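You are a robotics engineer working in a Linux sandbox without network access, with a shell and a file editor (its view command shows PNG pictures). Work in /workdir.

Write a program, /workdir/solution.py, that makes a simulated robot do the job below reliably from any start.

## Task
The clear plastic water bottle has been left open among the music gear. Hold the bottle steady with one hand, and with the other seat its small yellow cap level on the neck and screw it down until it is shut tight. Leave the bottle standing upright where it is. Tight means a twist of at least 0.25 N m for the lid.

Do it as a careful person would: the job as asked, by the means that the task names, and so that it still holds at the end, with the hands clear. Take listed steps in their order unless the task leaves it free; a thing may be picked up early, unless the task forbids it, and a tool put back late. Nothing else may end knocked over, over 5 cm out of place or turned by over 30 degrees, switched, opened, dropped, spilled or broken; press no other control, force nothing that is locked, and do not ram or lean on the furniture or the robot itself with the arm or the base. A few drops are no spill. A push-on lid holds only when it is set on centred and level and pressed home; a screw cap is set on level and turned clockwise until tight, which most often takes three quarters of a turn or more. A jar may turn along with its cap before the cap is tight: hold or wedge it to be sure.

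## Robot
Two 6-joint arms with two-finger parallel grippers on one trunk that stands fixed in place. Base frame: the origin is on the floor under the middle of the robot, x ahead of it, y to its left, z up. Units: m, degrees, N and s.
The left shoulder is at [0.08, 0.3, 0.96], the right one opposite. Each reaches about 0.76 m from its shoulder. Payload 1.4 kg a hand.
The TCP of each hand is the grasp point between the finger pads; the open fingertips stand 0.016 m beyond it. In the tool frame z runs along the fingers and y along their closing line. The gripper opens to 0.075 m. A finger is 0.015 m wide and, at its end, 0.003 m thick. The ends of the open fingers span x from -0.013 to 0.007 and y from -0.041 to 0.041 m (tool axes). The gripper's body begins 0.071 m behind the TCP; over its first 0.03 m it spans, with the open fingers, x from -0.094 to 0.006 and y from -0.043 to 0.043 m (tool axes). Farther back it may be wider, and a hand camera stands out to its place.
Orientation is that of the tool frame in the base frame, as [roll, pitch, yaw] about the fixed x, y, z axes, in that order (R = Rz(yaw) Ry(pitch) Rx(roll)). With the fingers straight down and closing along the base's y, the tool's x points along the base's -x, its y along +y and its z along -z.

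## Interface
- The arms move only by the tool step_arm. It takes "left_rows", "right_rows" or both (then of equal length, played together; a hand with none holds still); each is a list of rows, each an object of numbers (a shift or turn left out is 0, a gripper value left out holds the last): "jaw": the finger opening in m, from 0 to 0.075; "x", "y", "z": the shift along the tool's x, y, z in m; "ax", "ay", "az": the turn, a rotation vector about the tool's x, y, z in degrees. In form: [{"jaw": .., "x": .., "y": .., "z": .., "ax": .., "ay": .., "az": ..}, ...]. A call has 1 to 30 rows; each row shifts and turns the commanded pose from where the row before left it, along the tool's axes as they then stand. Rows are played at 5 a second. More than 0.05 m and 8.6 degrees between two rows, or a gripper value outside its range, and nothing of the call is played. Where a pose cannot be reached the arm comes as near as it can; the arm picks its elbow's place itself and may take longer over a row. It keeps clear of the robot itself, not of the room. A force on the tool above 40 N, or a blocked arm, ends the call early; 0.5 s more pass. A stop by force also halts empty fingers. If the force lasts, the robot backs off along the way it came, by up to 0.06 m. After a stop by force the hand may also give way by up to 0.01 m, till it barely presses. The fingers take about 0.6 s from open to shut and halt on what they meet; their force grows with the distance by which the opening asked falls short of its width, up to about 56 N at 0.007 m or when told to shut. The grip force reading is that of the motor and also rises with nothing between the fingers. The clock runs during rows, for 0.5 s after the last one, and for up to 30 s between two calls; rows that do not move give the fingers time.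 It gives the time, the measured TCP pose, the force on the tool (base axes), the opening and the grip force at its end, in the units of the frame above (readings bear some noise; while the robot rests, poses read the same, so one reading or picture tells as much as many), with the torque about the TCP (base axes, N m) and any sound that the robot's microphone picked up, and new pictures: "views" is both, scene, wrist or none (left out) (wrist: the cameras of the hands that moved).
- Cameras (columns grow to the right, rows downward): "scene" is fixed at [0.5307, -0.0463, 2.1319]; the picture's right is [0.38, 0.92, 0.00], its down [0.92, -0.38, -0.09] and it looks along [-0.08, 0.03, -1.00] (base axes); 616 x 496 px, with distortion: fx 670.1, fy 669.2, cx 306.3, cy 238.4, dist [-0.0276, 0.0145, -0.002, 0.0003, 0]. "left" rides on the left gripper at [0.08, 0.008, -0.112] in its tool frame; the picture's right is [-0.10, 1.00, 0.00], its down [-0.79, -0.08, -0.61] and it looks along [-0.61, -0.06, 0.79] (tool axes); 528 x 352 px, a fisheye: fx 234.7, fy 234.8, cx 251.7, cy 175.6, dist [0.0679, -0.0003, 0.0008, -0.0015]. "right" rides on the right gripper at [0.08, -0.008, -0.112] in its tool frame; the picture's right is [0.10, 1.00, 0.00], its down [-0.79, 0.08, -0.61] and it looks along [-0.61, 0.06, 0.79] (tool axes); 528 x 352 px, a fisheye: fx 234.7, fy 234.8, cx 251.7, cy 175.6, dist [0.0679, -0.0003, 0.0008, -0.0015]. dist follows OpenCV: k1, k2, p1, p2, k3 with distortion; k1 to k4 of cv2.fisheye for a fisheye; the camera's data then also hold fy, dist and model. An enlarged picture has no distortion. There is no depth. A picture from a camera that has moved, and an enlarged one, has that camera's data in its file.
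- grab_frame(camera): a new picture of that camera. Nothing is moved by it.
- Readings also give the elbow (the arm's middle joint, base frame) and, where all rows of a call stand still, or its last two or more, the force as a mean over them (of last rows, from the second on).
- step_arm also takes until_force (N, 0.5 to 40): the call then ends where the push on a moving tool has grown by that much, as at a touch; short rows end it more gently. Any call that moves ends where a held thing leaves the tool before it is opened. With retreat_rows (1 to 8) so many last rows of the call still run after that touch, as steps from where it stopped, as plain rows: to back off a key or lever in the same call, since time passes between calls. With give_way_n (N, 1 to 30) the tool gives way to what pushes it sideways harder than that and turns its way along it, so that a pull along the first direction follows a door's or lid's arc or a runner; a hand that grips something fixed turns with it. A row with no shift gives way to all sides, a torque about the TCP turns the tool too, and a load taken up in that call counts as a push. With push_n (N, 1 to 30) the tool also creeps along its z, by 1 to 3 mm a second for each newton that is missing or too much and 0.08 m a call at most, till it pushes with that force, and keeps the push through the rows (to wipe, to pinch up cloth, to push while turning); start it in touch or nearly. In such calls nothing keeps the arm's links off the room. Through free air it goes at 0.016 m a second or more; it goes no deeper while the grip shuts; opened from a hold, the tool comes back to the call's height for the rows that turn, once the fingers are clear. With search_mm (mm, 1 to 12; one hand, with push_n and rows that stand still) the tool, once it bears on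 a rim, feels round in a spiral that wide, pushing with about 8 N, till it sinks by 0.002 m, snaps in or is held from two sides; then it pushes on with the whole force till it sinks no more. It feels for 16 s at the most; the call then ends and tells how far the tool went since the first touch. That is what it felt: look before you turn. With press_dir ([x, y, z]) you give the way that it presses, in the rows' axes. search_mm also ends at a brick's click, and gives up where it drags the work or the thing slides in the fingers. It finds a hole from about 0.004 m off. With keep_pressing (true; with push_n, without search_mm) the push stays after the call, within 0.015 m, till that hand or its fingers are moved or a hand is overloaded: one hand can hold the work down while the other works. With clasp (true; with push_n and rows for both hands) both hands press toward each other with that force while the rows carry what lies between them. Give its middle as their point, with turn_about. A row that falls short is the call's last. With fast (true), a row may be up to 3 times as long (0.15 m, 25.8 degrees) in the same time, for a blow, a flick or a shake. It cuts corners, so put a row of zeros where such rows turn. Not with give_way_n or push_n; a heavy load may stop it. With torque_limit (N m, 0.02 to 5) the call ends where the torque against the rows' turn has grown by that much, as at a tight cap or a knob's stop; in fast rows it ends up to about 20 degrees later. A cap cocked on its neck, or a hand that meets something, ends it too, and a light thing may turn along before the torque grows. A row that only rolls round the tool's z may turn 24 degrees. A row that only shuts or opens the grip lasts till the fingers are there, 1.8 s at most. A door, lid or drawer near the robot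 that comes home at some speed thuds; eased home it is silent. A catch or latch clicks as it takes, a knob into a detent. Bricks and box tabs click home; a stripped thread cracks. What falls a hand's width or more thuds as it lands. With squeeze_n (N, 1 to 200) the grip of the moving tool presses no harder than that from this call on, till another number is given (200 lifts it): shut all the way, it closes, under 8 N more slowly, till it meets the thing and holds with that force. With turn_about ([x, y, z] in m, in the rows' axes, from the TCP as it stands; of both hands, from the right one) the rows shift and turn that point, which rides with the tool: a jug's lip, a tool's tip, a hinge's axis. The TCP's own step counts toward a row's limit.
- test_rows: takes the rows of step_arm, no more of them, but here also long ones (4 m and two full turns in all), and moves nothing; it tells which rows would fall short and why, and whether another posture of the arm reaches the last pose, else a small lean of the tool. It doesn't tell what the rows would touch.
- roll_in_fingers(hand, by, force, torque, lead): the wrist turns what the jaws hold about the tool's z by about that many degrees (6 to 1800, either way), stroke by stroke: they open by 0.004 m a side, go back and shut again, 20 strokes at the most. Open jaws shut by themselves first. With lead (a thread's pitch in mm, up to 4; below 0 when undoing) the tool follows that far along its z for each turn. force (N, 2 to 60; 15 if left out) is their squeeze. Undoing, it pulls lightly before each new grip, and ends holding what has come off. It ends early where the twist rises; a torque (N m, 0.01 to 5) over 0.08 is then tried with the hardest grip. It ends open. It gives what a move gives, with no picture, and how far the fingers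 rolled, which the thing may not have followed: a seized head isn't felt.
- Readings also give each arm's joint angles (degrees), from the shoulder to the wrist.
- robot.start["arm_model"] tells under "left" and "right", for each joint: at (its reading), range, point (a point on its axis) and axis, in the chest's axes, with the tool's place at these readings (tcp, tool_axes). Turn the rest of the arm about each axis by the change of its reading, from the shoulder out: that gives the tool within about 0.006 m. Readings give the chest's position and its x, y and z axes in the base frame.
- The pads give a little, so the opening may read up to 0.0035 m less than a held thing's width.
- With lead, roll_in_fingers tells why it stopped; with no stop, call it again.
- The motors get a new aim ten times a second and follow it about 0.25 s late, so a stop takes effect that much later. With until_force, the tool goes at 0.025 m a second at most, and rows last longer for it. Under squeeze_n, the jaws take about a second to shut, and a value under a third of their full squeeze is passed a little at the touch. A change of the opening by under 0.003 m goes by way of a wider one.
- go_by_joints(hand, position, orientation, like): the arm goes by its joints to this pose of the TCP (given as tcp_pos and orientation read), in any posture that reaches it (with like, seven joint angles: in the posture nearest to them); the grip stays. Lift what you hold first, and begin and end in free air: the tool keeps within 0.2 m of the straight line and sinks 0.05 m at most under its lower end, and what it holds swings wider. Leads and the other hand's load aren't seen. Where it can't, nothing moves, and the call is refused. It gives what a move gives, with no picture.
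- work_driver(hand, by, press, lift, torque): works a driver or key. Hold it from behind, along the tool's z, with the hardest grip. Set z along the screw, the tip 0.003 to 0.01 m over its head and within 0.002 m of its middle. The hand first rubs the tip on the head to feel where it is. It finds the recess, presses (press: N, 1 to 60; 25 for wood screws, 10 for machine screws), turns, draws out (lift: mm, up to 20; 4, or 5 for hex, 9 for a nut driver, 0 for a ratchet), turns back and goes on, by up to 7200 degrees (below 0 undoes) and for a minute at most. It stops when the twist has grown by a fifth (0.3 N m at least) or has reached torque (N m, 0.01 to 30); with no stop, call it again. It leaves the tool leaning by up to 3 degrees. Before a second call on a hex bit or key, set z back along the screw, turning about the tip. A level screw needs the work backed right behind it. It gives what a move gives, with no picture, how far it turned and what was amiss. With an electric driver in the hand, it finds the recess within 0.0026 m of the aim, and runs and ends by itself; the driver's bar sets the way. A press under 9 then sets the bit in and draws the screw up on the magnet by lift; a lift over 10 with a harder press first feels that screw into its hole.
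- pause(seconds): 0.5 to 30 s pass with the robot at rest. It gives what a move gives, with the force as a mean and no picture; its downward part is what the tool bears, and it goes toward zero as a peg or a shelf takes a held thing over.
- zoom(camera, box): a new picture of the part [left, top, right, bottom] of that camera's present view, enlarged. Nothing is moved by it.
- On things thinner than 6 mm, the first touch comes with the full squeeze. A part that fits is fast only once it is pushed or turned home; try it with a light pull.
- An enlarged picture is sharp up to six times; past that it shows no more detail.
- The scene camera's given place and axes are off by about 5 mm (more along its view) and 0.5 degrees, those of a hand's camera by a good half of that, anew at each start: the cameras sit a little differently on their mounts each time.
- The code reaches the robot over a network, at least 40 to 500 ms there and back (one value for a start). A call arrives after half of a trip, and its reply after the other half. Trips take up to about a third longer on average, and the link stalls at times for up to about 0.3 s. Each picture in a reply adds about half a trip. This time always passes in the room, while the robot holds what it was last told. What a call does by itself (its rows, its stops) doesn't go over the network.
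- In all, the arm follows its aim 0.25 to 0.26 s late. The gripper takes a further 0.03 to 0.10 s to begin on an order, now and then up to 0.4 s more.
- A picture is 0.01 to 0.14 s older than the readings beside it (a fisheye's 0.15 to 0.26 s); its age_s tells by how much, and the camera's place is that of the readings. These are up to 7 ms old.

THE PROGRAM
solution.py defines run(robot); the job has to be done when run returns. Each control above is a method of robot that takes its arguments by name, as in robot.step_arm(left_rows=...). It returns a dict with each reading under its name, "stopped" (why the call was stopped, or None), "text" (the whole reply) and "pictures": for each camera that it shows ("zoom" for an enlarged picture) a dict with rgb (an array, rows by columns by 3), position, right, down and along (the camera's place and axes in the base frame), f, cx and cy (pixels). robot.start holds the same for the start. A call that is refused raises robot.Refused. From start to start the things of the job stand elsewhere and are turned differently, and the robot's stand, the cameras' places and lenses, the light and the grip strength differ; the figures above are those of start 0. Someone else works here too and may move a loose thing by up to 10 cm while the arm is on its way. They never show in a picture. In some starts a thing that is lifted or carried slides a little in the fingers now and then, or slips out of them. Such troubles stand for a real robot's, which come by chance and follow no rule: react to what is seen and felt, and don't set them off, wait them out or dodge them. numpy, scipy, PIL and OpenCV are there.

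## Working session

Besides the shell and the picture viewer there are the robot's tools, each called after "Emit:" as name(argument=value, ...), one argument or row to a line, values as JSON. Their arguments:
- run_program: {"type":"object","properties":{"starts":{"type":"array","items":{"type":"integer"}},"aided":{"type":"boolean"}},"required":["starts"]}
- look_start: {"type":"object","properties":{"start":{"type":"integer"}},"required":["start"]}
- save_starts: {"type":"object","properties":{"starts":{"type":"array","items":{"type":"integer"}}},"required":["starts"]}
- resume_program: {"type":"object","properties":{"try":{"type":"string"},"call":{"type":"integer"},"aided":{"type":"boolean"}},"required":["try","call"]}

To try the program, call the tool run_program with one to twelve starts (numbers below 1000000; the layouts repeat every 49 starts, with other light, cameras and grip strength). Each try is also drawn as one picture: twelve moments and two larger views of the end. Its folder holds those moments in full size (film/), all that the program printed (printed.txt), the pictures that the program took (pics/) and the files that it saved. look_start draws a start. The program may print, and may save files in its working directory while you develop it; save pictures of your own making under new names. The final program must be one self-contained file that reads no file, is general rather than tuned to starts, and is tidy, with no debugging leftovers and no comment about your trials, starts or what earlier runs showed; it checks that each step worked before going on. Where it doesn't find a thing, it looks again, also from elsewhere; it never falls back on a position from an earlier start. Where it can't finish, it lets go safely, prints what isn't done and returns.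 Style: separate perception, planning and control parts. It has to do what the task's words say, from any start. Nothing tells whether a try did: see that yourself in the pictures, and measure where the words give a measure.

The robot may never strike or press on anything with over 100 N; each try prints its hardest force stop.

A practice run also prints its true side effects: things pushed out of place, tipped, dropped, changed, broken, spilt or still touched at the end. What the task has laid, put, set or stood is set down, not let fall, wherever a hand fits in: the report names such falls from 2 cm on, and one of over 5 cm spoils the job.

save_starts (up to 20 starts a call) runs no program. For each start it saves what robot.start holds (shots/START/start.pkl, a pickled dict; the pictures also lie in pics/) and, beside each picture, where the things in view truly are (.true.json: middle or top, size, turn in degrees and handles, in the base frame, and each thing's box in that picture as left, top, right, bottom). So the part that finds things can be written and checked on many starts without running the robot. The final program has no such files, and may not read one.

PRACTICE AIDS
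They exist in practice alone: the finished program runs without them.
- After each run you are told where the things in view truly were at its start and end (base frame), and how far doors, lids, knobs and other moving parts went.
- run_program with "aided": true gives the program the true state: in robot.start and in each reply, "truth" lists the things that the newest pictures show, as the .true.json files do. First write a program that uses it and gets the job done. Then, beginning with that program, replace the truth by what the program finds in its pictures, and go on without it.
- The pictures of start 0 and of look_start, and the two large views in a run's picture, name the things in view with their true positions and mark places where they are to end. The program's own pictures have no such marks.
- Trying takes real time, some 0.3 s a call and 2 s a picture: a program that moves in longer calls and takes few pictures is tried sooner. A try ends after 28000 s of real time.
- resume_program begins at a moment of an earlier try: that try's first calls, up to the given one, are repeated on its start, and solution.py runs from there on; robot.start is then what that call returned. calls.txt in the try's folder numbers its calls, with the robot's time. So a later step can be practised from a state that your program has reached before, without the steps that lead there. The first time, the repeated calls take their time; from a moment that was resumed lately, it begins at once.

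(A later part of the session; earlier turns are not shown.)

Emit:
run_program(
  starts=[2006,8033,5024,11017,3008,10041],
)

```text
start 2006: the program ran to its end; ended at 187 s after 168 calls; force stops 0; side effects: none; picture: runs/023_start2006/film.png
truly, at the start (base frame, m): water bottle middle [0.526, 0.102, 0.856], turned -90.0 degrees; tape record key middle [0.479, 0.377, 0.793], slid to -0.0 (shut 0.0, open 0.002); tape play key middle [0.501, 0.354, 0.793], slid to -0.0 (shut 0.0, open 0.002); tape rewind key middle [0.524, 0.332, 0.793], slid to -0.0 (shut 0.0, open 0.002); tape stop key middle [0.547, 0.309, 0.793], slid to -0.0 (shut 0.0, open 0.002); tape recorder lid middle [0.57, 0.401, 0.807], turned to -0.0 degrees (shut 0.0, open 100.0); cassette middle [0.389, 0.474, 0.756], turned -37.0 degrees; tape recorder middle [0.587, 0.417, 0.778], turned -45.0 degrees; cassette middle [0.456, 0.541, 0.756], turned -46.0 degrees; velvet record brush middle [0.665, 0.198, 0.763], turned -35.0 degrees; marker pen middle [0.696, 0.336, 0.759], turned 40.0 degrees; sponge middle [0.265, 0.576, 0.766]; cassette middle [0.523, 0.608, 0.756], turned -55.0 degrees; rechargeable battery middle [0.304, 0.645, 0.757], turned -5.0 degrees; top desk drawers desk drawer middle [0.46, 0.22, 0.504], slid to 0.0 (shut 0.0, open 0.385); lid middle [0.651, -0.014, 0.756], turned -45.0 degrees
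truly, at the end (base frame, m): water bottle middle [0.52, 0.096, 0.856], turned -94.0 degrees; lid middle [0.52, 0.096, 0.96], turned 90.0 degrees; tape record key middle [0.479, 0.377, 0.793], slid to -0.0 (shut 0.0, open 0.002); tape play key middle [0.501, 0.354, 0.793], slid to -0.0 (shut 0.0, open 0.002); tape rewind key middle [0.524, 0.332, 0.793], slid to -0.0 (shut 0.0, open 0.002); tape stop key middle [0.547, 0.309, 0.793], slid to -0.0 (shut 0.0, open 0.002); tape recorder lid middle [0.57, 0.401, 0.807], turned to -0.0 degrees (shut 0.0, open 100.0); cassette middle [0.389, 0.474, 0.756], turned -37.0 degrees; tape recorder middle [0.587, 0.417, 0.778], turned -45.0 degrees; velvet record brush middle [0.665, 0.198, 0.763], turned -35.0 degrees; cassette middle [0.456, 0.541, 0.756], turned -46.0 degrees
truly, parts that move: tape record key slides from 0 (shut) to 2 (open) mm: -0 at the start, -0 to -0 on the way, -0 at the end; tape play key slides from 0 (shut) to 2 (open) mm: -0 at the start, -0 to -0 on the way, -0 at the end; tape rewind key slides from 0 (shut) to 2 (open) mm: -0 at the start, -0 to -0 on the way, -0 at the end; tape stop key slides from 0 (shut) to 2 (open) mm: -0 at the start, -0 to -0 on the way, -0 at the end; tape recorder lid turns from 0 (shut) to 100 (open) degrees: -0 at the start, -0 to -0 on the way, -0 at the end; top desk drawers desk drawer slides from 0 (shut) to 385 (open) mm: 0 at the start, 0 to 0 on the way, 0 at the end; record player start key slides from 0 (shut) to 2 (open) mm: -0 at the start, -0 to -0 on the way, -0 at the end; platter turns from 0 (shut) to 360 (open) degrees: -0 at the start, -0 to -0 on the way, -0 at the end
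The cap is screwed on tight.
The bottle stands free.
calls 168 clock 186.7

start 8033: the program ran to its end; ended at 181 s after 160 calls; force stops 0; side effects: none; picture: runs/023_start8033/film.png
truly, at the start (base frame, m): water bottle middle [0.526, 0.102, 0.856], turned -90.0 degrees; tape record key middle [0.479, 0.377, 0.793], slid to -0.0 (shut 0.0, open 0.002); tape play key middle [0.501, 0.354, 0.793], slid to -0.0 (shut 0.0, open 0.002); tape rewind key middle [0.524, 0.332, 0.793], slid to -0.0 (shut 0.0, open 0.002); tape stop key middle [0.547, 0.309, 0.793], slid to -0.0 (shut 0.0, open 0.002); tape recorder lid middle [0.57, 0.401, 0.807], turned to -0.0 degrees (shut 0.0, open 100.0); cassette middle [0.389, 0.474, 0.756], turned -37.0 degrees; tape recorder middle [0.587, 0.417, 0.778], turned -45.0 degrees; cassette middle [0.456, 0.541, 0.756], turned -46.0 degrees; velvet record brush middle [0.665, 0.198, 0.763], turned -35.0 degrees; marker pen middle [0.696, 0.336, 0.759], turned 40.0 degrees; sponge middle [0.265, 0.576, 0.766]; cassette middle [0.523, 0.608, 0.756], turned -55.0 degrees; rechargeable battery middle [0.304, 0.645, 0.757], turned -5.0 degrees; top desk drawers desk drawer middle [0.46, 0.22, 0.504], slid to 0.0 (shut 0.0, open 0.385); lid middle [0.651, -0.014, 0.756], turned -45.0 degrees
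truly, at the end (base frame, m): water bottle middle [0.522, 0.094, 0.856], turned -93.0 degrees; lid middle [0.522, 0.094, 0.96], turned 88.0 degrees; tape record key middle [0.479, 0.377, 0.793], slid to -0.0 (shut 0.0, open 0.002); tape play key middle [0.501, 0.354, 0.793], slid to -0.0 (shut 0.0, open 0.002); tape rewind key middle [0.524, 0.332, 0.793], slid to -0.0 (shut 0.0, open 0.002); tape stop key middle [0.547, 0.309, 0.793], slid to -0.0 (shut 0.0, open 0.002); tape recorder lid middle [0.57, 0.401, 0.807], turned to -0.0 degrees (shut 0.0, open 100.0); cassette middle [0.389, 0.474, 0.756], turned -37.0 degrees; tape recorder middle [0.587, 0.417, 0.778], turned -45.0 degrees; velvet record brush middle [0.665, 0.198, 0.763], turned -35.0 degrees; cassette middle [0.456, 0.541, 0.756], turned -46.0 degrees
truly, parts that move: tape record key slides from 0 (shut) to 2 (open) mm: -0 at the start, -0 to -0 on the way, -0 at the end; tape play key slides from 0 (shut) to 2 (open) mm: -0 at the start, -0 to -0 on the way, -0 at the end; tape rewind key slides from 0 (shut) to 2 (open) mm: -0 at the start, -0 to -0 on the way, -0 at the end; tape stop key slides from 0 (shut) to 2 (open) mm: -0 at the start, -0 to -0 on the way, -0 at the end; tape recorder lid turns from 0 (shut) to 100 (open) degrees: -0 at the start, -0 to -0 on the way, -0 at the end; top desk drawers desk drawer slides from 0 (shut) to 385 (open) mm: 0 at the start, 0 to 0 on the way, 0 at the end; platter turns from 0 (shut) to 360 (open) degrees: -0 at the start, -0 to -0 on the way, -0 at the end; record player volume knob turns from -140 (shut) to 140 (open) degrees: -140 at the start, -140 to -140 on the way, -140 at the end
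The cap is screwed on tight.
The bottle stands free.
calls 160 clock 180.9

start 5024: the program ran to its end; ended at 224 s after 180 calls; force stops 0; side effects: none; picture: runs/023_start5024/film.png
truly, at the start (base frame, m): water bottle middle [0.548, -0.04, 0.856], turned 53.0 degrees; tape record key middle [0.514, 0.412, 0.793], slid to -0.0 (shut 0.0, open 0.002); tape play key middle [0.537, 0.39, 0.793], slid to -0.0 (shut 0.0, open 0.002); tape rewind key middle [0.559, 0.367, 0.793], slid to -0.0 (shut 0.0, open 0.002); tape stop key middle [0.582, 0.344, 0.793], slid to -0.0 (shut 0.0, open 0.002); cassette middle [0.424, 0.509, 0.756], turned -37.0 degrees; tape recorder lid middle [0.606, 0.436, 0.807], turned to -0.0 degrees (shut 0.0, open 100.0); tape recorder middle [0.622, 0.453, 0.778], turned -45.0 degrees; cassette middle [0.491, 0.576, 0.756], turned -46.0 degrees; velvet record brush middle [0.7, 0.233, 0.763], turned -35.0 degrees; sponge middle [0.301, 0.612, 0.766]; marker pen middle [0.732, 0.371, 0.759], turned 40.0 degrees; top desk drawers desk drawer middle [0.495, 0.255, 0.504], slid to 0.0 (shut 0.0, open 0.385); cassette middle [0.559, 0.643, 0.756], turned -55.0 degrees; rechargeable battery middle [0.34, 0.681, 0.757], turned -5.0 degrees; lid middle [0.686, 0.021, 0.756], turned -45.0 degrees
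truly, at the end (base frame, m): water bottle middle [0.546, -0.041, 0.856], turned 48.0 degrees; lid middle [0.546, -0.041, 0.96], turned 60.0 degrees; tape record key middle [0.514, 0.412, 0.793], slid to -0.0 (shut 0.0, open 0.002); tape play key middle [0.537, 0.39, 0.793], slid to -0.0 (shut 0.0, open 0.002); tape rewind key middle [0.559, 0.367, 0.793], slid to -0.0 (shut 0.0, open 0.002); tape stop key middle [0.582, 0.344, 0.793], slid to -0.0 (shut 0.0, open 0.002); tape recorder lid middle [0.606, 0.436, 0.807], turned to -0.0 degrees (shut 0.0, open 100.0); cassette middle [0.424, 0.509, 0.756], turned -37.0 degrees
truly, parts that move: tape record key slides from 0 (shut) to 2 (open) mm: -0 at the start, -0 to -0 on the way, -0 at the end; tape play key slides from 0 (shut) to 2 (open) mm: -0 at the start, -0 to -0 on the way, -0 at the end; tape rewind key slides from 0 (shut) to 2 (open) mm: -0 at the start, -0 to -0 on the way, -0 at the end; tape stop key slides from 0 (shut) to 2 (open) mm: -0 at the start, -0 to -0 on the way, -0 at the end; tape recorder lid turns from 0 (shut) to 100 (open) degrees: -0 at the start, -0 to -0 on the way, -0 at the end; top desk drawers desk drawer slides from 0 (shut) to 385 (open) mm: 0 at the start, 0 to 0 on the way, 0 at the end; speed switch slides from 0 (shut) to 30 (open) mm: 0 at the start, 0 to 0 on the way, 0 at the end; platter turns from 0 (shut) to 360 (open) degrees: -0 at the start, -0 to -0 on the way, -0 at the end
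The cap is screwed on tight.
The bottle stands free.
calls 180 clock 223.1

start 11017: the program ran to its end; ended at 204 s after 182 calls; force stops 0; side effects: none; picture: runs/023_start11017/film.png
truly, at the start (base frame, m): water bottle middle [0.545, 0.107, 0.856], turned 29.0 degrees; tape record key middle [0.514, 0.412, 0.793], slid to -0.0 (shut 0.0, open 0.002); tape play key middle [0.537, 0.39, 0.793], slid to -0.0 (shut 0.0, open 0.002); tape rewind key middle [0.559, 0.367, 0.793], slid to -0.0 (shut 0.0, open 0.002); tape stop key middle [0.582, 0.344, 0.793], slid to -0.0 (shut 0.0, open 0.002); cassette middle [0.424, 0.509, 0.756], turned -37.0 degrees; tape recorder lid middle [0.606, 0.436, 0.807], turned to -0.0 degrees (shut 0.0, open 100.0); tape recorder middle [0.622, 0.453, 0.778], turned -45.0 degrees; cassette middle [0.491, 0.576, 0.756], turned -46.0 degrees; velvet record brush middle [0.7, 0.233, 0.763], turned -35.0 degrees; sponge middle [0.301, 0.612, 0.766]; top desk drawers desk drawer middle [0.495, 0.255, 0.504], slid to 0.0 (shut 0.0, open 0.385); cassette middle [0.559, 0.643, 0.756], turned -55.0 degrees; rechargeable battery middle [0.34, 0.681, 0.757], turned -5.0 degrees; lid middle [0.686, 0.021, 0.756], turned -45.0 degrees; rechargeable battery middle [0.36, 0.727, 0.757], turned -35.0 degrees
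truly, at the end (base frame, m): water bottle middle [0.545, 0.104, 0.856], turned 29.0 degrees; lid middle [0.545, 0.104, 0.96], turned 80.0 degrees; tape record key middle [0.514, 0.412, 0.793], slid to -0.0 (shut 0.0, open 0.002); tape play key middle [0.537, 0.39, 0.793], slid to -0.0 (shut 0.0, open 0.002); tape rewind key middle [0.559, 0.367, 0.793], slid to -0.0 (shut 0.0, open 0.002); tape stop key middle [0.582, 0.344, 0.793], slid to -0.0 (shut 0.0, open 0.002); tape recorder lid middle [0.606, 0.436, 0.807], turned to -0.0 degrees (shut 0.0, open 100.0); cassette middle [0.424, 0.509, 0.756], turned -37.0 degrees; tape recorder middle [0.622, 0.453, 0.778], turned -45.0 degrees
truly, parts that move: tape record key slides from 0 (shut) to 2 (open) mm: -0 at the start, -0 to -0 on the way, -0 at the end; tape play key slides from 0 (shut) to 2 (open) mm: -0 at the start, -0 to -0 on the way, -0 at the end; tape rewind key slides from 0 (shut) to 2 (open) mm: -0 at the start, -0 to -0 on the way, -0 at the end; tape stop key slides from 0 (shut) to 2 (open) mm: -0 at the start, -0 to -0 on the way, -0 at the end; tape recorder lid turns from 0 (shut) to 100 (open) degrees: -0 at the start, -0 to -0 on the way, -0 at the end; top desk drawers desk drawer slides from 0 (shut) to 385 (open) mm: 0 at the start, 0 to 0 on the way, 0 at the end; speed switch slides from 0 (shut) to 30 (open) mm: 0 at the start, 0 to 0 on the way, 0 at the end; record player start key slides from 0 (shut) to 2 (open) mm: -0 at the start, -0 to -0 on the way, -0 at the end
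The cap is screwed on tight.
The bottle stands free.
calls 182 clock 203.5

start 3008: the program ran to its end; ended at 262 s after 233 calls; force stops 0; side effects: none; picture: runs/023_start3008/film.png
truly, at the start (base frame, m): water bottle middle [0.611, 0.055, 0.856], turned 135.0 degrees; tape record key middle [0.514, 0.412, 0.793], slid to -0.0 (shut 0.0, open 0.002); tape play key middle [0.537, 0.39, 0.793], slid to -0.0 (shut 0.0, open 0.002); tape rewind key middle [0.559, 0.367, 0.793], slid to -0.0 (shut 0.0, open 0.002); tape stop key middle [0.582, 0.344, 0.793], slid to -0.0 (shut 0.0, open 0.002); cassette middle [0.424, 0.509, 0.756], turned -37.0 degrees; tape recorder lid middle [0.606, 0.436, 0.807], turned to -0.0 degrees (shut 0.0, open 100.0); tape recorder middle [0.622, 0.453, 0.778], turned -45.0 degrees; cassette middle [0.491, 0.576, 0.756], turned -46.0 degrees; velvet record brush middle [0.7, 0.233, 0.763], turned -35.0 degrees; sponge middle [0.301, 0.612, 0.766]; marker pen middle [0.732, 0.371, 0.759], turned 40.0 degrees; top desk drawers desk drawer middle [0.495, 0.255, 0.504], slid to 0.0 (shut 0.0, open 0.385); cassette middle [0.559, 0.643, 0.756], turned -55.0 degrees; rechargeable battery middle [0.34, 0.681, 0.757], turned -5.0 degrees; lid middle [0.686, 0.021, 0.756], turned -45.0 degrees
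truly, at the end (base frame, m): water bottle middle [0.613, 0.055, 0.856], turned 135.0 degrees; lid middle [0.613, 0.055, 0.96], turned 22.0 degrees; tape record key middle [0.514, 0.412, 0.793], slid to -0.0 (shut 0.0, open 0.002); tape play key middle [0.537, 0.39, 0.793], slid to -0.0 (shut 0.0, open 0.002); tape rewind key middle [0.559, 0.367, 0.793], slid to -0.0 (shut 0.0, open 0.002); tape stop key middle [0.582, 0.344, 0.793], slid to -0.0 (shut 0.0, open 0.002); tape recorder lid middle [0.606, 0.436, 0.807], turned to -0.0 degrees (shut 0.0, open 100.0); cassette middle [0.424, 0.509, 0.756], turned -37.0 degrees; tape recorder middle [0.622, 0.453, 0.778], turned -45.0 degrees
truly, parts that move: tape record key slides from 0 (shut) to 2 (open) mm: -0 at the start, -0 to -0 on the way, -0 at the end; tape play key slides from 0 (shut) to 2 (open) mm: -0 at the start, -0 to -0 on the way, -0 at the end; tape rewind key slides from 0 (shut) to 2 (open) mm: -0 at the start, -0 to -0 on the way, -0 at the end; tape stop key slides from 0 (shut) to 2 (open) mm: -0 at the start, -0 to -0 on the way, -0 at the end; tape recorder lid turns from 0 (shut) to 100 (open) degrees: -0 at the start, -0 to -0 on the way, -0 at the end; top desk drawers desk drawer slides from 0 (shut) to 385 (open) mm: 0 at the start, 0 to 0 on the way, 0 at the end; speed switch slides from 0 (shut) to 30 (open) mm: 0 at the start, 0 to 0 on the way, 0 at the end; record player start key slides from 0 (shut) to 2 (open) mm: -0 at the start, -0 to -0 on the way, -0 at the end
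The cap is screwed on tight.
The bottle stands free.
calls 233 clock 261.9

start 10041: the program ran to its end; ended at 233 s after 159 calls; force stops 0; side effects: none; picture: runs/023_start10041/film.png
truly, at the start (base frame, m): water bottle middle [0.506, 0.126, 0.856], turned -32.0 degrees; tape play key middle [0.466, 0.39, 0.793], slid to -0.0 (shut 0.0, open 0.002); tape rewind key middle [0.489, 0.367, 0.793], slid to -0.0 (shut 0.0, open 0.002); tape record key middle [0.443, 0.412, 0.793], slid to -0.0 (shut 0.0, open 0.002); tape stop key middle [0.511, 0.344, 0.793], slid to -0.0 (shut 0.0, open 0.002); tape recorder lid middle [0.535, 0.436, 0.807], turned to -0.0 degrees (shut 0.0, open 100.0); tape recorder middle [0.552, 0.453, 0.778], turned -45.0 degrees; cassette middle [0.354, 0.509, 0.756], turned -37.0 degrees; velvet record brush middle [0.629, 0.233, 0.763], turned -35.0 degrees; marker pen middle [0.661, 0.371, 0.759], turned 40.0 degrees; cassette middle [0.421, 0.576, 0.756], turned -46.0 degrees; sponge middle [0.23, 0.612, 0.766]; cassette middle [0.488, 0.643, 0.756], turned -55.0 degrees; lid middle [0.615, 0.021, 0.756], turned -45.0 degrees; top desk drawers desk drawer middle [0.425, 0.255, 0.504], slid to 0.0 (shut 0.0, open 0.385); rechargeable battery middle [0.269, 0.681, 0.757], turned -5.0 degrees
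truly, at the end (base frame, m): water bottle middle [0.507, 0.123, 0.856], turned -35.0 degrees; lid middle [0.507, 0.123, 0.96], turned 86.0 degrees; tape rewind key middle [0.489, 0.367, 0.793], slid to -0.0 (shut 0.0, open 0.002); tape play key middle [0.466, 0.39, 0.793], slid to -0.0 (shut 0.0, open 0.002); tape stop key middle [0.511, 0.344, 0.793], slid to -0.0 (shut 0.0, open 0.002); tape record key middle [0.443, 0.412, 0.793], slid to -0.0 (shut 0.0, open 0.002); tape recorder lid middle [0.535, 0.436, 0.807], turned to -0.0 degrees (shut 0.0, open 100.0); cassette middle [0.354, 0.509, 0.756], turned -37.0 degrees; tape recorder middle [0.552, 0.453, 0.778], turned -45.0 degrees; velvet record brush middle [0.629, 0.233, 0.763], turned -35.0 degrees
truly, parts that move: tape play key slides from 0 (shut) to 2 (open) mm: -0 at the start, -0 to -0 on the way, -0 at the end; tape rewind key slides from 0 (shut) to 2 (open) mm: -0 at the start, -0 to -0 on the way, -0 at the end; tape record key slides from 0 (shut) to 2 (open) mm: -0 at the start, -0 to -0 on the way, -0 at the end; tape stop key slides from 0 (shut) to 2 (open) mm: -0 at the start, -0 to -0 on the way, -0 at the end; tape recorder lid turns from 0 (shut) to 100 (open) degrees: -0 at the start, -0 to -0 on the way, -0 at the end; top desk drawers desk drawer slides from 0 (shut) to 385 (open) mm: 0 at the start, 0 to 0 on the way, 0 at the end; speed switch slides from 0 (shut) to 30 (open) mm: 0 at the start, 0 to 0 on the way, 0 at the end; record player start key slides from 0 (shut) to 2 (open) mm: -0 at the start, -0 to -0 on the way, -0 at the end
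The cap is screwed on tight.
The bottle stands free.
calls 159 clock 231.9
```

```bash
cd /workdir && cat dev/build.sh && wc -l src/* solution.py && cat src/a_head.py src/b_percep.py
```

```text
#!/bin/bash
# build.sh [extra.py]: debug build;  build.sh final: clean build
cd /workdir
if [ "$1" = final ]; then cat src/[a-f]*.py | grep -v '#D$' > solution.py
else cat src/[a-f]*.py dev/dbg.py ${1:+dev/$1} > solution.py; fi
python3 -m py_compile solution.py && wc -l solution.py
   112 src/a_head.py
   343 src/b_percep.py
    47 src/c_kin.py
   238 src/d_plan.py
   195 src/e_ctrl.py
   431 src/f_job.py
  1411 solution.py
  2777 total
"""Screw the yellow cap onto the water bottle: one hand holds the bottle, the other caps it."""
from contextlib import suppress
from dataclasses import dataclass, replace
from functools import cached_property, partial
from itertools import product

import cv2
import numpy as np
from scipy import ndimage
from scipy.spatial.transform import Rotation

UP = np.array([0.0, 0.0, 1.0])
HANDS = ("left", "right")

# Sizes in m. Heights on the bottle count from its foot, those on the cap from its open rim.
TABLE_Z = 0.75
BOTTLE_RADIUS = 0.032
LABEL_RADIUS, LABEL_LOW, LABEL_HIGH = 0.0316, 0.0654, 0.114
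RING_RADIUS, RING_LOW, RING_HIGH = 0.0155, 0.198, 0.2023
LIP_HEIGHT, RIM_SEATED, RIM_TIGHT = 0.213, 0.2066, 0.2035
CAP_RADIUS, CAP_HEIGHT = 0.016, 0.013
CAP_PROFILE = ((0.0156, 0.0), (0.0159, 0.0006), (0.0156, 0.0105), (0.0150, 0.0122), (0.0138, 0.0130))
SEARCH_X, SEARCH_Y = (0.25, 0.85), (-0.35, 0.35)
# A finger's outline from its back round the tip to its pad: tool x, y beyond the pad's face, and z.
FINGER_CORNERS = np.array([[6.8, 17.6, -37.7], [6.2, 7.5, -12.3], [6.0, 2.65, 15.8], [4.9, 0.2, 15.6],
                           [-5.0, 0.0, 15.2], [-17.6, 0.0, 1.0], [-48.0, 2.1, -32.7]]) / 1000


# ---------------------------------------------------------------- geometry

def unit(v):
    return v / np.linalg.norm(v, axis=-1, keepdims=True)


def turn(rotvec):
    return Rotation.from_rotvec(rotvec).as_matrix()


def rotvec_of(matrix):
    return Rotation.from_matrix(matrix).as_rotvec()


def turn_between(a, b):
    """The shortest turn that takes direction a to direction b."""
    axis = np.cross(a, b)
    size = np.linalg.norm(axis)
    return np.eye(3) if size < 1e-9 else turn(axis / size * np.arctan2(size, a @ b))


def angle_between(a, b):
    return np.degrees(np.arctan2(np.linalg.norm(np.cross(a, b)), a @ b))


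def heading(azimuth):
    return np.array([np.cos(np.radians(azimuth)), np.sin(np.radians(azimuth)), 0.0])


def azimuth_of(v):
    return np.degrees(np.arctan2(v[1], v[0]))


def tool_axes(azimuth, lean):
    """Tool axes with a level closing line and the fingers leaning from the plumb line toward the azimuth."""
    ahead, s, c = heading(azimuth), np.sin(np.radians(lean)), np.cos(np.radians(lean))
    return np.column_stack([-c * ahead - s * UP, heading(azimuth + 90), s * ahead - c * UP])


@dataclass
class Pose:
    """A place and a set of axes."""
    p: np.ndarray
    R: np.ndarray

    def __matmul__(self, other):
        return Pose(self.point(other.p), self.R @ other.R)

    def point(self, local):
        return self.p + np.asarray(local) @ self.R.T

    def inverse(self):
        return Pose(-self.R.T @ self.p, self.R.T)

    def moved(self, shift):
        return Pose(self.p + shift, self.R)

    def spun(self, about, degrees):
        """This pose turned round the axis of another."""
        return about @ Pose(np.zeros(3), turn(np.radians(degrees) * UP)) @ about.inverse() @ self

    def toward(self, other, share):
        return Pose(self.p + share * (other.p - self.p), turn(share * rotvec_of(other.R @ self.R.T)) @ self.R)

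    def gap_to(self, other):
        """Distance in m and angle in degrees."""
        return np.linalg.norm(other.p - self.p), np.degrees(np.linalg.norm(rotvec_of(other.R @ self.R.T)))

    @property
    def axis(self):
        return self.R[:, 2]


def line(start, end, stride, swing):
    """Poses from one to the other, at most stride (m) and swing (degrees) apart, without the first."""
    distance, angle = start.gap_to(end)
    count = max(1, int(np.ceil(max(distance / stride, angle / swing))))
    return [start.toward(end, (i + 1) / count) for i in range(count)]


def upright(place, axis=UP):
    """The pose of a round thing with this foot and axis."""
    return Pose(np.array(place, float), turn_between(UP, axis))


# ---------------------------------------------------------------- perception: pictures

class View:
    """A picture with its camera."""

    def __init__(self, picture, offset=0.0):
        self.rgb = picture["rgb"].astype(np.float32)
        self.eye = np.array(picture["position"], float) + offset
        self.axes = np.array([picture["right"], picture["down"], picture["along"]], float)
        self.focal = np.array([picture["f"], picture.get("fy", picture["f"])])
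        self.middle = np.array([picture["cx"], picture["cy"]])
        self.dist = picture.get("dist")
        self.fisheye = picture.get("model") == "fisheye"
        self.size = np.array(self.rgb.shape[1::-1])

    def project(self, points):
        x, y, z = np.moveaxis((np.asarray(points) - self.eye) @ self.axes.T, -1, 0)
        if self.fisheye:
            r = np.maximum(np.hypot(x, y), 1e-9)
            t = np.minimum(np.arctan2(r, z), 1.5)
            gain = t * np.polyval([*self.dist[::-1], 1.0], t * t) / r
            x, y = x * gain, y * gain
        else:
            x, y = x / np.maximum(z, 1e-3), y / np.maximum(z, 1e-3)
            if self.dist is not None:
                k1, k2, p1, p2, k3 = self.dist
                r2 = np.minimum(x * x + y * y, 3.0)
                gain = np.polyval([k3, k2, k1, 1.0], r2)
                x, y = (x * gain + 2 * p1 * x * y + p2 * (r2 + 2 * x * x),
                        y * gain + 2 * p2 * x * y + p1 * (r2 + 2 * y * y))
        return np.stack([x, y], -1) * self.focal + self.middle

    def shows(self, pixels, border=2):
        return np.all((pixels >= border) & (pixels <= self.size - 1 - border), axis=-1)

    def scale(self, point):
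        """Pixels per metre across the line of sight at this point."""
        across = unit(np.cross(point - self.eye, self.axes[1]))
        return np.linalg.norm(self.project(point + 1e-3 * across) - self.project(point)) / 1e-3

    @cached_property
    def smooth(self):
        return cv2.GaussianBlur(self.rgb, (0, 0), 1.0 if self.dist is None else 0.6)

    @cached_property
    def hues(self):
        """How yellow, how green and how bright each pixel is, on a logarithmic scale."""
        red, green, blue = np.moveaxis(np.log(self.smooth + 4.0), -1, 0)
        bright = np.log(self.smooth.mean(axis=2) + 6.0)
        return np.dstack([1.5 * green - blue - 0.5 * red, green - red, bright])


def sample(image, pixels):
    """Values of an image between its pixels; the pixels come as rows by columns by 2."""
    pixels = np.asarray(pixels, np.float32)
    return cv2.remap(image, pixels[..., 0], pixels[..., 1], cv2.INTER_LINEAR, borderMode=cv2.BORDER_REPLICATE)


# ---------------------------------------------------------------- perception: outlines of the things

# How much an edge is told by the end of yellow, of green, of brightness, and by a step in brightness either way.
YELLOW, GREEN, DARK = (3.3, 0.0, 0.0, 0.0), (0.0, 6.0, 0.0, 0.0), (0.0, 0.0, -2.0, 0.0)
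SHADE, YELLOW_OR_SHADE, FAINT_YELLOW = (0.0, 0.0, 0.0, 2.0), (3.3, 0.0, 0.0, 1.5), (5.0, 0.0, 0.0, 0.0)


@dataclass
class Edge:
    """Points of an outline in its thing's frame, with their outward normals in the picture."""
    points: np.ndarray
    normals: np.ndarray
    colour: tuple
    width: float

    def part(self, chosen, colour):
        return Edge(self.points[chosen], self.normals[chosen], colour, self.width)


def arc(view, pose, radius, height, half_angle, count):
    """Points on a circle round the thing's axis, centred on the side that faces the camera."""
    eye = pose.inverse().point(view.eye)
    angles = np.arctan2(eye[1], eye[0]) + np.radians(np.linspace(-half_angle, half_angle, count))
    return np.column_stack([radius * np.cos(angles), radius * np.sin(angles), np.full(count, height)])


def edge_along(view, pose, points, outward, colour, width):
    pixels = view.project(pose.point(points))
    normals = unit(np.gradient(pixels, axis=0)[:, ::-1] * [1, -1])
    side = np.sum(normals * (view.project(pose.point(points + 1e-3 * outward)) - pixels))
    return Edge(points, normals * np.sign(side), colour, width)


def silhouette(view, pose, profile, count, colour, width):
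    """The outline of a convex thing that is given by the radii and heights of its profile."""
    points = np.vstack([arc(view, pose, r, h, 178, 90) for r, h in profile])
    pixels = view.project(pose.point(points))
    hull = cv2.convexHull(pixels.astype(np.float32), returnPoints=False)[:, 0]
    hull = np.append(hull, hull[0])
    run = np.append(0, np.cumsum(np.linalg.norm(np.diff(pixels[hull], axis=0), axis=1)))
    stations = (np.arange(count) + 0.5) * run[-1] / count

    def at(values, where):
        return np.column_stack([np.interp(where % run[-1], run, column) for column in values[hull].T])

    step = 0.004 * run[-1]
    normals = unit(at(pixels, stations + step) - at(pixels, stations - step))[:, ::-1] * [1, -1]
    side = np.sum(normals * (at(pixels, stations) - pixels.mean(axis=0)))
    return Edge(at(points, stations), normals * np.sign(side), colour, width)


def cap_top(view, pose, colour):
    """The near edge of the cap's top. Seen from low down, the top mirrors the room and its far edge is faint."""
    return edge_along(view, pose, arc(view, pose, CAP_PROFILE[-1][0], CAP_HEIGHT + 0.0002, 60, 40), UP, colour, 0.0012)


def cap_outline(view, pose):
    if unit(pose.inverse().point(view.eye))[2] > 0.5:
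        return [silhouette(view, pose, CAP_PROFILE, 120, YELLOW, 0.003)]
    return [silhouette(view, pose, CAP_PROFILE, 120, YELLOW_OR_SHADE, 0.003), cap_top(view, pose, FAINT_YELLOW)]


def held_cap_outline(view, pose):
    """The cap level with the hand's camera: its rim, its flanks and its near top edge."""
    whole = silhouette(view, pose, CAP_PROFILE, 130, YELLOW_OR_SHADE, 0.0012)
    return [whole.part(whole.points[:, 2] < CAP_HEIGHT - 0.0015, YELLOW_OR_SHADE), cap_top(view, pose, YELLOW_OR_SHADE)]


def ring_outline(view, pose):
    """The yellow ring below the bottle's thread, seen from above or from the side."""
    whole = silhouette(view, pose, ((RING_RADIUS, RING_LOW), (RING_RADIUS, RING_HIGH - 0.0003)), 130, YELLOW, 0.0015)
    sight = unit(pose.inverse().point(view.eye) - RING_HIGH * UP)
    if sight[2] > 0.8:
        return [whole]
    facing = whole.points[:, :2] @ unit(sight[:2]) / RING_RADIUS
    clear = (facing > -0.35) & ((whole.points[:, 2] < RING_HIGH - 0.0005) | (facing < 0.1))
    top = arc(view, pose, RING_RADIUS - 0.0006 * (sight[2] > 0), RING_HIGH - 0.00015, 60, 24)
    edges = [whole.part(clear & (facing < 0.35), YELLOW_OR_SHADE), whole.part(clear & (facing >= 0.35), FAINT_YELLOW),
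             edge_along(view, pose, top, UP, FAINT_YELLOW, 0.0015)]
    return [edge for edge in edges if len(edge.points)]


def label_outline(view, pose):
    """The label's green borders and its flanks."""
    edges = [edge_along(view, pose, arc(view, pose, LABEL_RADIUS, height, 72, 36), outward, GREEN, 0.0014)
             for height, outward in ((LABEL_HIGH, UP), (LABEL_LOW, -UP))]
    reach = np.linalg.norm(pose.inverse().point(view.eye)[:2])
    for flank in arc(view, pose, LABEL_RADIUS, 0.0, np.degrees(np.arccos(min(LABEL_RADIUS / reach, 1.0))), 2):
        points = flank + np.outer(np.linspace(LABEL_LOW + 0.001, LABEL_HIGH - 0.001, 24), UP)
        edges.append(edge_along(view, pose, points, unit(flank), SHADE, 0.0014))
    return edges


def bottle_outline(view, pose):
    """The label and the ring, seen from below the ring."""
    top = arc(view, pose, RING_RADIUS, RING_HIGH, 80, 36)
    return [*label_outline(view, pose), edge_along(view, pose, top, UP, YELLOW, 0.0015)]


def finger_outline(view, pose, gap):
    """The two dark fingers as the hand's own camera sees them."""
    edges = []
    for side in (1, -1):
        corners = (FINGER_CORNERS + [0.0, gap / 2, 0.0]) * [1, side, 1]
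        for a, b, count in zip(corners, corners[1:], (15, 18, 3, 6, 9, 12)):
            points = np.linspace(a, b, count + 2)[1:-1]
            outward = unit(points.mean(axis=0) - corners[1:6].mean(axis=0))
            edges.append(edge_along(view, pose, points, outward, DARK, 0.0012))
    return edges


# ---------------------------------------------------------------- perception: fitting an outline

# The share of an outline that must lie on clear edges for a fit to count, and for it to need no second opinion.
FAIR_SUPPORT, SURE_SUPPORT = 0.45, 0.7


@dataclass
class Fit:
    pose: Pose
    support: float
    foot: np.ndarray = None


def contrast(view, edge, pixels, normals, step):
    """How clearly the edge's colour ends at each pixel, as a share of a clear edge."""
    drop = sample(view.hues, pixels - step * normals) - sample(view.hues, pixels + step * normals)
    return drop @ np.array(edge.colour[:3], np.float32) + edge.colour[3] * np.abs(drop[..., 2])


def slide(view, outline, pose, pivot, reach):
    """Try the outline at places across the line of sight; return the best score and its pose."""
    centre = pose.point(pivot)
    sight = unit(centre - view.eye)
    across = unit(np.cross(sight, view.axes[1]))
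    edges = outline(view, pose)
    pitch = max(0.7 * min(edge.width for edge in edges), reach / 28)
    steps = np.arange(-reach, reach + pitch, pitch)
    shifts = np.stack(np.meshgrid(steps, steps), -1).reshape(-1, 2) @ np.array([across, np.cross(sight, across)])
    scores = 0.0
    for edge in edges:
        pixels = view.project(pose.point(edge.points[::3]) + shifts[:, None])
        clear = contrast(view, edge, pixels, edge.normals[::3], max(0.6 * edge.width, 0.8 * pitch) * view.scale(centre))
        scores = scores + (np.tanh(clear) * view.shows(pixels)).sum(axis=1)
    return scores.max(), pose.moved(shifts[scores.argmax()])


def find_edges(view, edge, pixels, reach, fine):
    """Where the edge lies along each normal, in pixels, and how clear it is."""
    steps = np.arange(-reach, reach + 0.25, 0.5)
    line = pixels[:, None] + steps[None, :, None] * edge.normals[:, None]
    normals = edge.normals[:, None]
    clear = contrast(view, edge, line, normals, 2.0 if view.dist is None else 1.0)
    response = np.maximum(clear, 0)
    if fine:
        change = np.linalg.norm(sample(view.smooth, line - normals) - sample(view.smooth, line + normals), axis=-1)
        response = change * np.minimum(response, 0.3)
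    response = ndimage.gaussian_filter1d(response, 1.0, axis=1)
    peak = np.clip((response * np.exp(-0.4 * (steps / reach) ** 2)).argmax(axis=1), 1, len(steps) - 2)
    rows = np.arange(len(peak))
    low, mid, high = (response[rows, peak + k] for k in (-1, 0, 1))
    offset = steps[peak] + 0.5 * np.clip((high - low) / np.maximum(2 * (2 * mid - low - high), 1e-9), -1, 1)
    return offset, np.clip(clear[rows, peak] * 2.0, 0, 1) * view.shows(pixels, 4)


def nudged(pose, pivot, step):
    """The pose shifted by step[:3] and tilted about its pivot by step[3:]."""
    R = pose.R @ turn([step[3], step[4], 0.0])
    return Pose(pose.point(pivot) + step[:3] - R @ pivot, R)


def refine(view, outline, pose, pivot, spread, tilt, prior=None):
    """Pull the outline onto the picture's edges, holding it near the prior by spread (m) and tilt (degrees)."""
    prior = pose if prior is None else prior
    stiffness = 1.0 / np.append(np.broadcast_to(spread, 3), np.radians(np.broadcast_to(tilt, 2)))
    scale = view.scale(pose.point(pivot))
    least = 3.0 if view.dist is None else 2.0
    for stage, reach in enumerate((0.002, 0.0015, 0.001, 0.0006, 0.0004, 0.0003, 0.0003)):
        reach = max(reach * scale, least)
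        edges = outline(view, pose)
        points = np.vstack([edge.points for edge in edges])
        normals = np.vstack([edge.normals for edge in edges])
        pixels = view.project(pose.point(points))
        found = [find_edges(view, edge, view.project(pose.point(edge.points)), reach, stage > 3) for edge in edges]
        offsets, clear = (np.concatenate(part) for part in zip(*found))
        slopes = np.column_stack([np.sum((view.project(nudged(pose, pivot, 1e-4 * d).point(points)) - pixels) * normals, 1)
                                  for d in np.eye(5)]) / 1e-4
        back = np.append(prior.point(pivot) - pose.point(pivot), (pose.R.T @ np.cross(pose.axis, prior.axis))[:2])
        step = np.zeros(5)
        for width in np.geomspace(reach, max(reach / 4, 0.7), 5):
            weights = clear / (1 + ((offsets - slopes @ step) / width) ** 2) ** 2 / (2 * width) ** 2
            step = np.linalg.solve(slopes.T @ (weights[:, None] * slopes) + np.diag(stiffness ** 2),
                                   slopes.T @ (weights * offsets) + stiffness ** 2 * back)
        pose = nudged(pose, pivot, step)
    return Fit(pose, float(np.mean(clear * (np.abs(offsets - slopes @ step) < max(0.00025 * scale, 1.2)))))


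def trial_tilts(tilt, extent):
    """Tilts in radians that cover a range of so many degrees, the finer the larger the thing."""
    count = 0 if tilt < 2 else max(1, round(np.radians(tilt) * extent / 0.0035))
    return np.arange(-count, count + 1) * np.radians(tilt) / (count + 0.5)


def fit_outline(view, outline, prior, height, reach, depth, tilt):
    """Find a thing within reach (m) across the view, depth (m) along it and tilt (degrees) of its prior pose."""
    pivot = height * UP
    sight = unit(prior.point(pivot) - view.eye)
    stride = 0.04 * np.linalg.norm(prior.point(pivot) - view.eye)
    depths = np.linspace(-depth, depth, 2 * int(np.ceil(depth / stride)) + 1)
    extent = max(np.linalg.norm(edge.points - pivot, axis=1).max() for edge in outline(view, prior))
    tilts = product(*(trial_tilts(part, extent) for part in np.broadcast_to(tilt, 2)))
    trials = [slide(view, outline, nudged(prior, pivot, np.append(d * sight, t)), pivot, reach) for t in tilts for d in depths]
    trials.sort(key=lambda trial: -trial[0])
    fits = [refine(view, outline, pose, pivot, max(reach, depth), tilt, prior) for _, pose in trials[:6]]
    return max(fits, key=lambda fit: fit.support)


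def found(view, outline, prior, height, reach, tilt):
    """The pose of a thing near the camera if the picture shows it clearly enough, else None."""
    fit = fit_outline(view, outline, prior, height, reach, 0.75 * reach, tilt)
    if fit.support < SURE_SUPPORT:
        again = fit_outline(view, outline, fit.pose, height, 0.008, 0.008, np.multiply(tilt, 1.3))
        fit = again if again.support > fit.support + 0.05 else fit
    say('fit', outline.__name__, fit.support, fit.pose.p, fit.pose.p - prior.p, np.radians(fit.pose.axis[:2] * 3.283))  #D
    return upright(fit.pose.p, fit.pose.axis) if fit.support >= FAIR_SUPPORT else None


# ---------------------------------------------------------------- perception: searching a wide picture

@dataclass(frozen=True)
class Mark:
    """A part of a thing to know it by: its outline, the height of its middle over the desk, and a bound on its width."""
    outline: object
    height: float
    width: float


CAP, LABEL = Mark(cap_outline, 0.0065, 0.05), Mark(label_outline, 0.09, 0.09)
RING, CAPPED_RING = Mark(ring_outline, 0.2, 0.018), Mark(ring_outline, 0.2, 0.05)


def yellow_spots(view, mark, count):
    """Places at the mark's height where the view shows something like it, clearest first."""
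    pitch = 0.0015
    x, y = np.meshgrid(np.arange(*SEARCH_X, pitch), np.arange(*SEARCH_Y, pitch), indexing="ij")
    places = np.stack([x, y, np.full_like(x, TABLE_Z + mark.height)], -1)
    pixels = view.project(places)
    seen = view.shows(pixels)
    if not seen.any():
        return places[seen]
    yellow = sample(view.hues, pixels)[..., 0] * seen
    disc = cv2.getStructuringElement(cv2.MORPH_ELLIPSE, (int(mark.width / pitch) | 1,) * 2)
    ground = np.maximum(cv2.morphologyEx(yellow, cv2.MORPH_OPEN, disc), np.percentile(yellow[seen], 80))
    score = ndimage.gaussian_filter(np.clip(yellow - ground - 0.05, 0, 0.7), 0.012 / pitch)
    peaks = (score == ndimage.maximum_filter(score, 21)) & (score > 0.001)
    return places[peaks][np.argsort(-score[peaks])[:count]]


def at_height(view, point, z, across, along):
    """Move a seen point to its known height, by the shares that errors across and along the sight may have in it."""
    sight = unit(point - view.eye)
    way = across ** 2 * UP + (along ** 2 - across ** 2) * sight[2] * sight
    return point + way * (z - point[2]) / way[2]


def bare_desk(view, cap, foot):
    """A test whether the view shows bare desk along a way, judged by the desk's colour round the cap."""
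    def discs(places, radii):
        return np.vstack([places + r * heading(azimuth) for r in radii for azimuth in range(0, 360, 30)])

    def colours(points):
        heights = np.linspace(0.0, LIP_HEIGHT, 9)[:, None, None]
        sights = points + (view.eye - points) * heights / (view.eye[2] - TABLE_Z)
        in_sight = np.linalg.norm((sights - foot)[..., :2], axis=-1).min(axis=0) > BOTTLE_RADIUS + 0.012
        pixels = view.project(points[in_sight & (np.linalg.norm(points - cap, axis=1) > 2 * CAP_RADIUS)])
        return sample(view.hues, pixels[None])[0] if len(pixels) > 20 and view.shows(pixels).mean() > 0.7 else None

    def is_clear(way):
        seen = colours(np.vstack([discs(way, (0.012,)), discs(way[-1:], (0.024, 0.036))]))
        return desk is not None and seen is not None and np.any(np.abs(seen - desk) > [0.13, 0.12, 0.8], axis=1).mean() < 0.05

    around = colours(discs(cap[None], (0.04, 0.055, 0.07)))
    desk = None if around is None else np.median(around, axis=0)
    return is_clear
```

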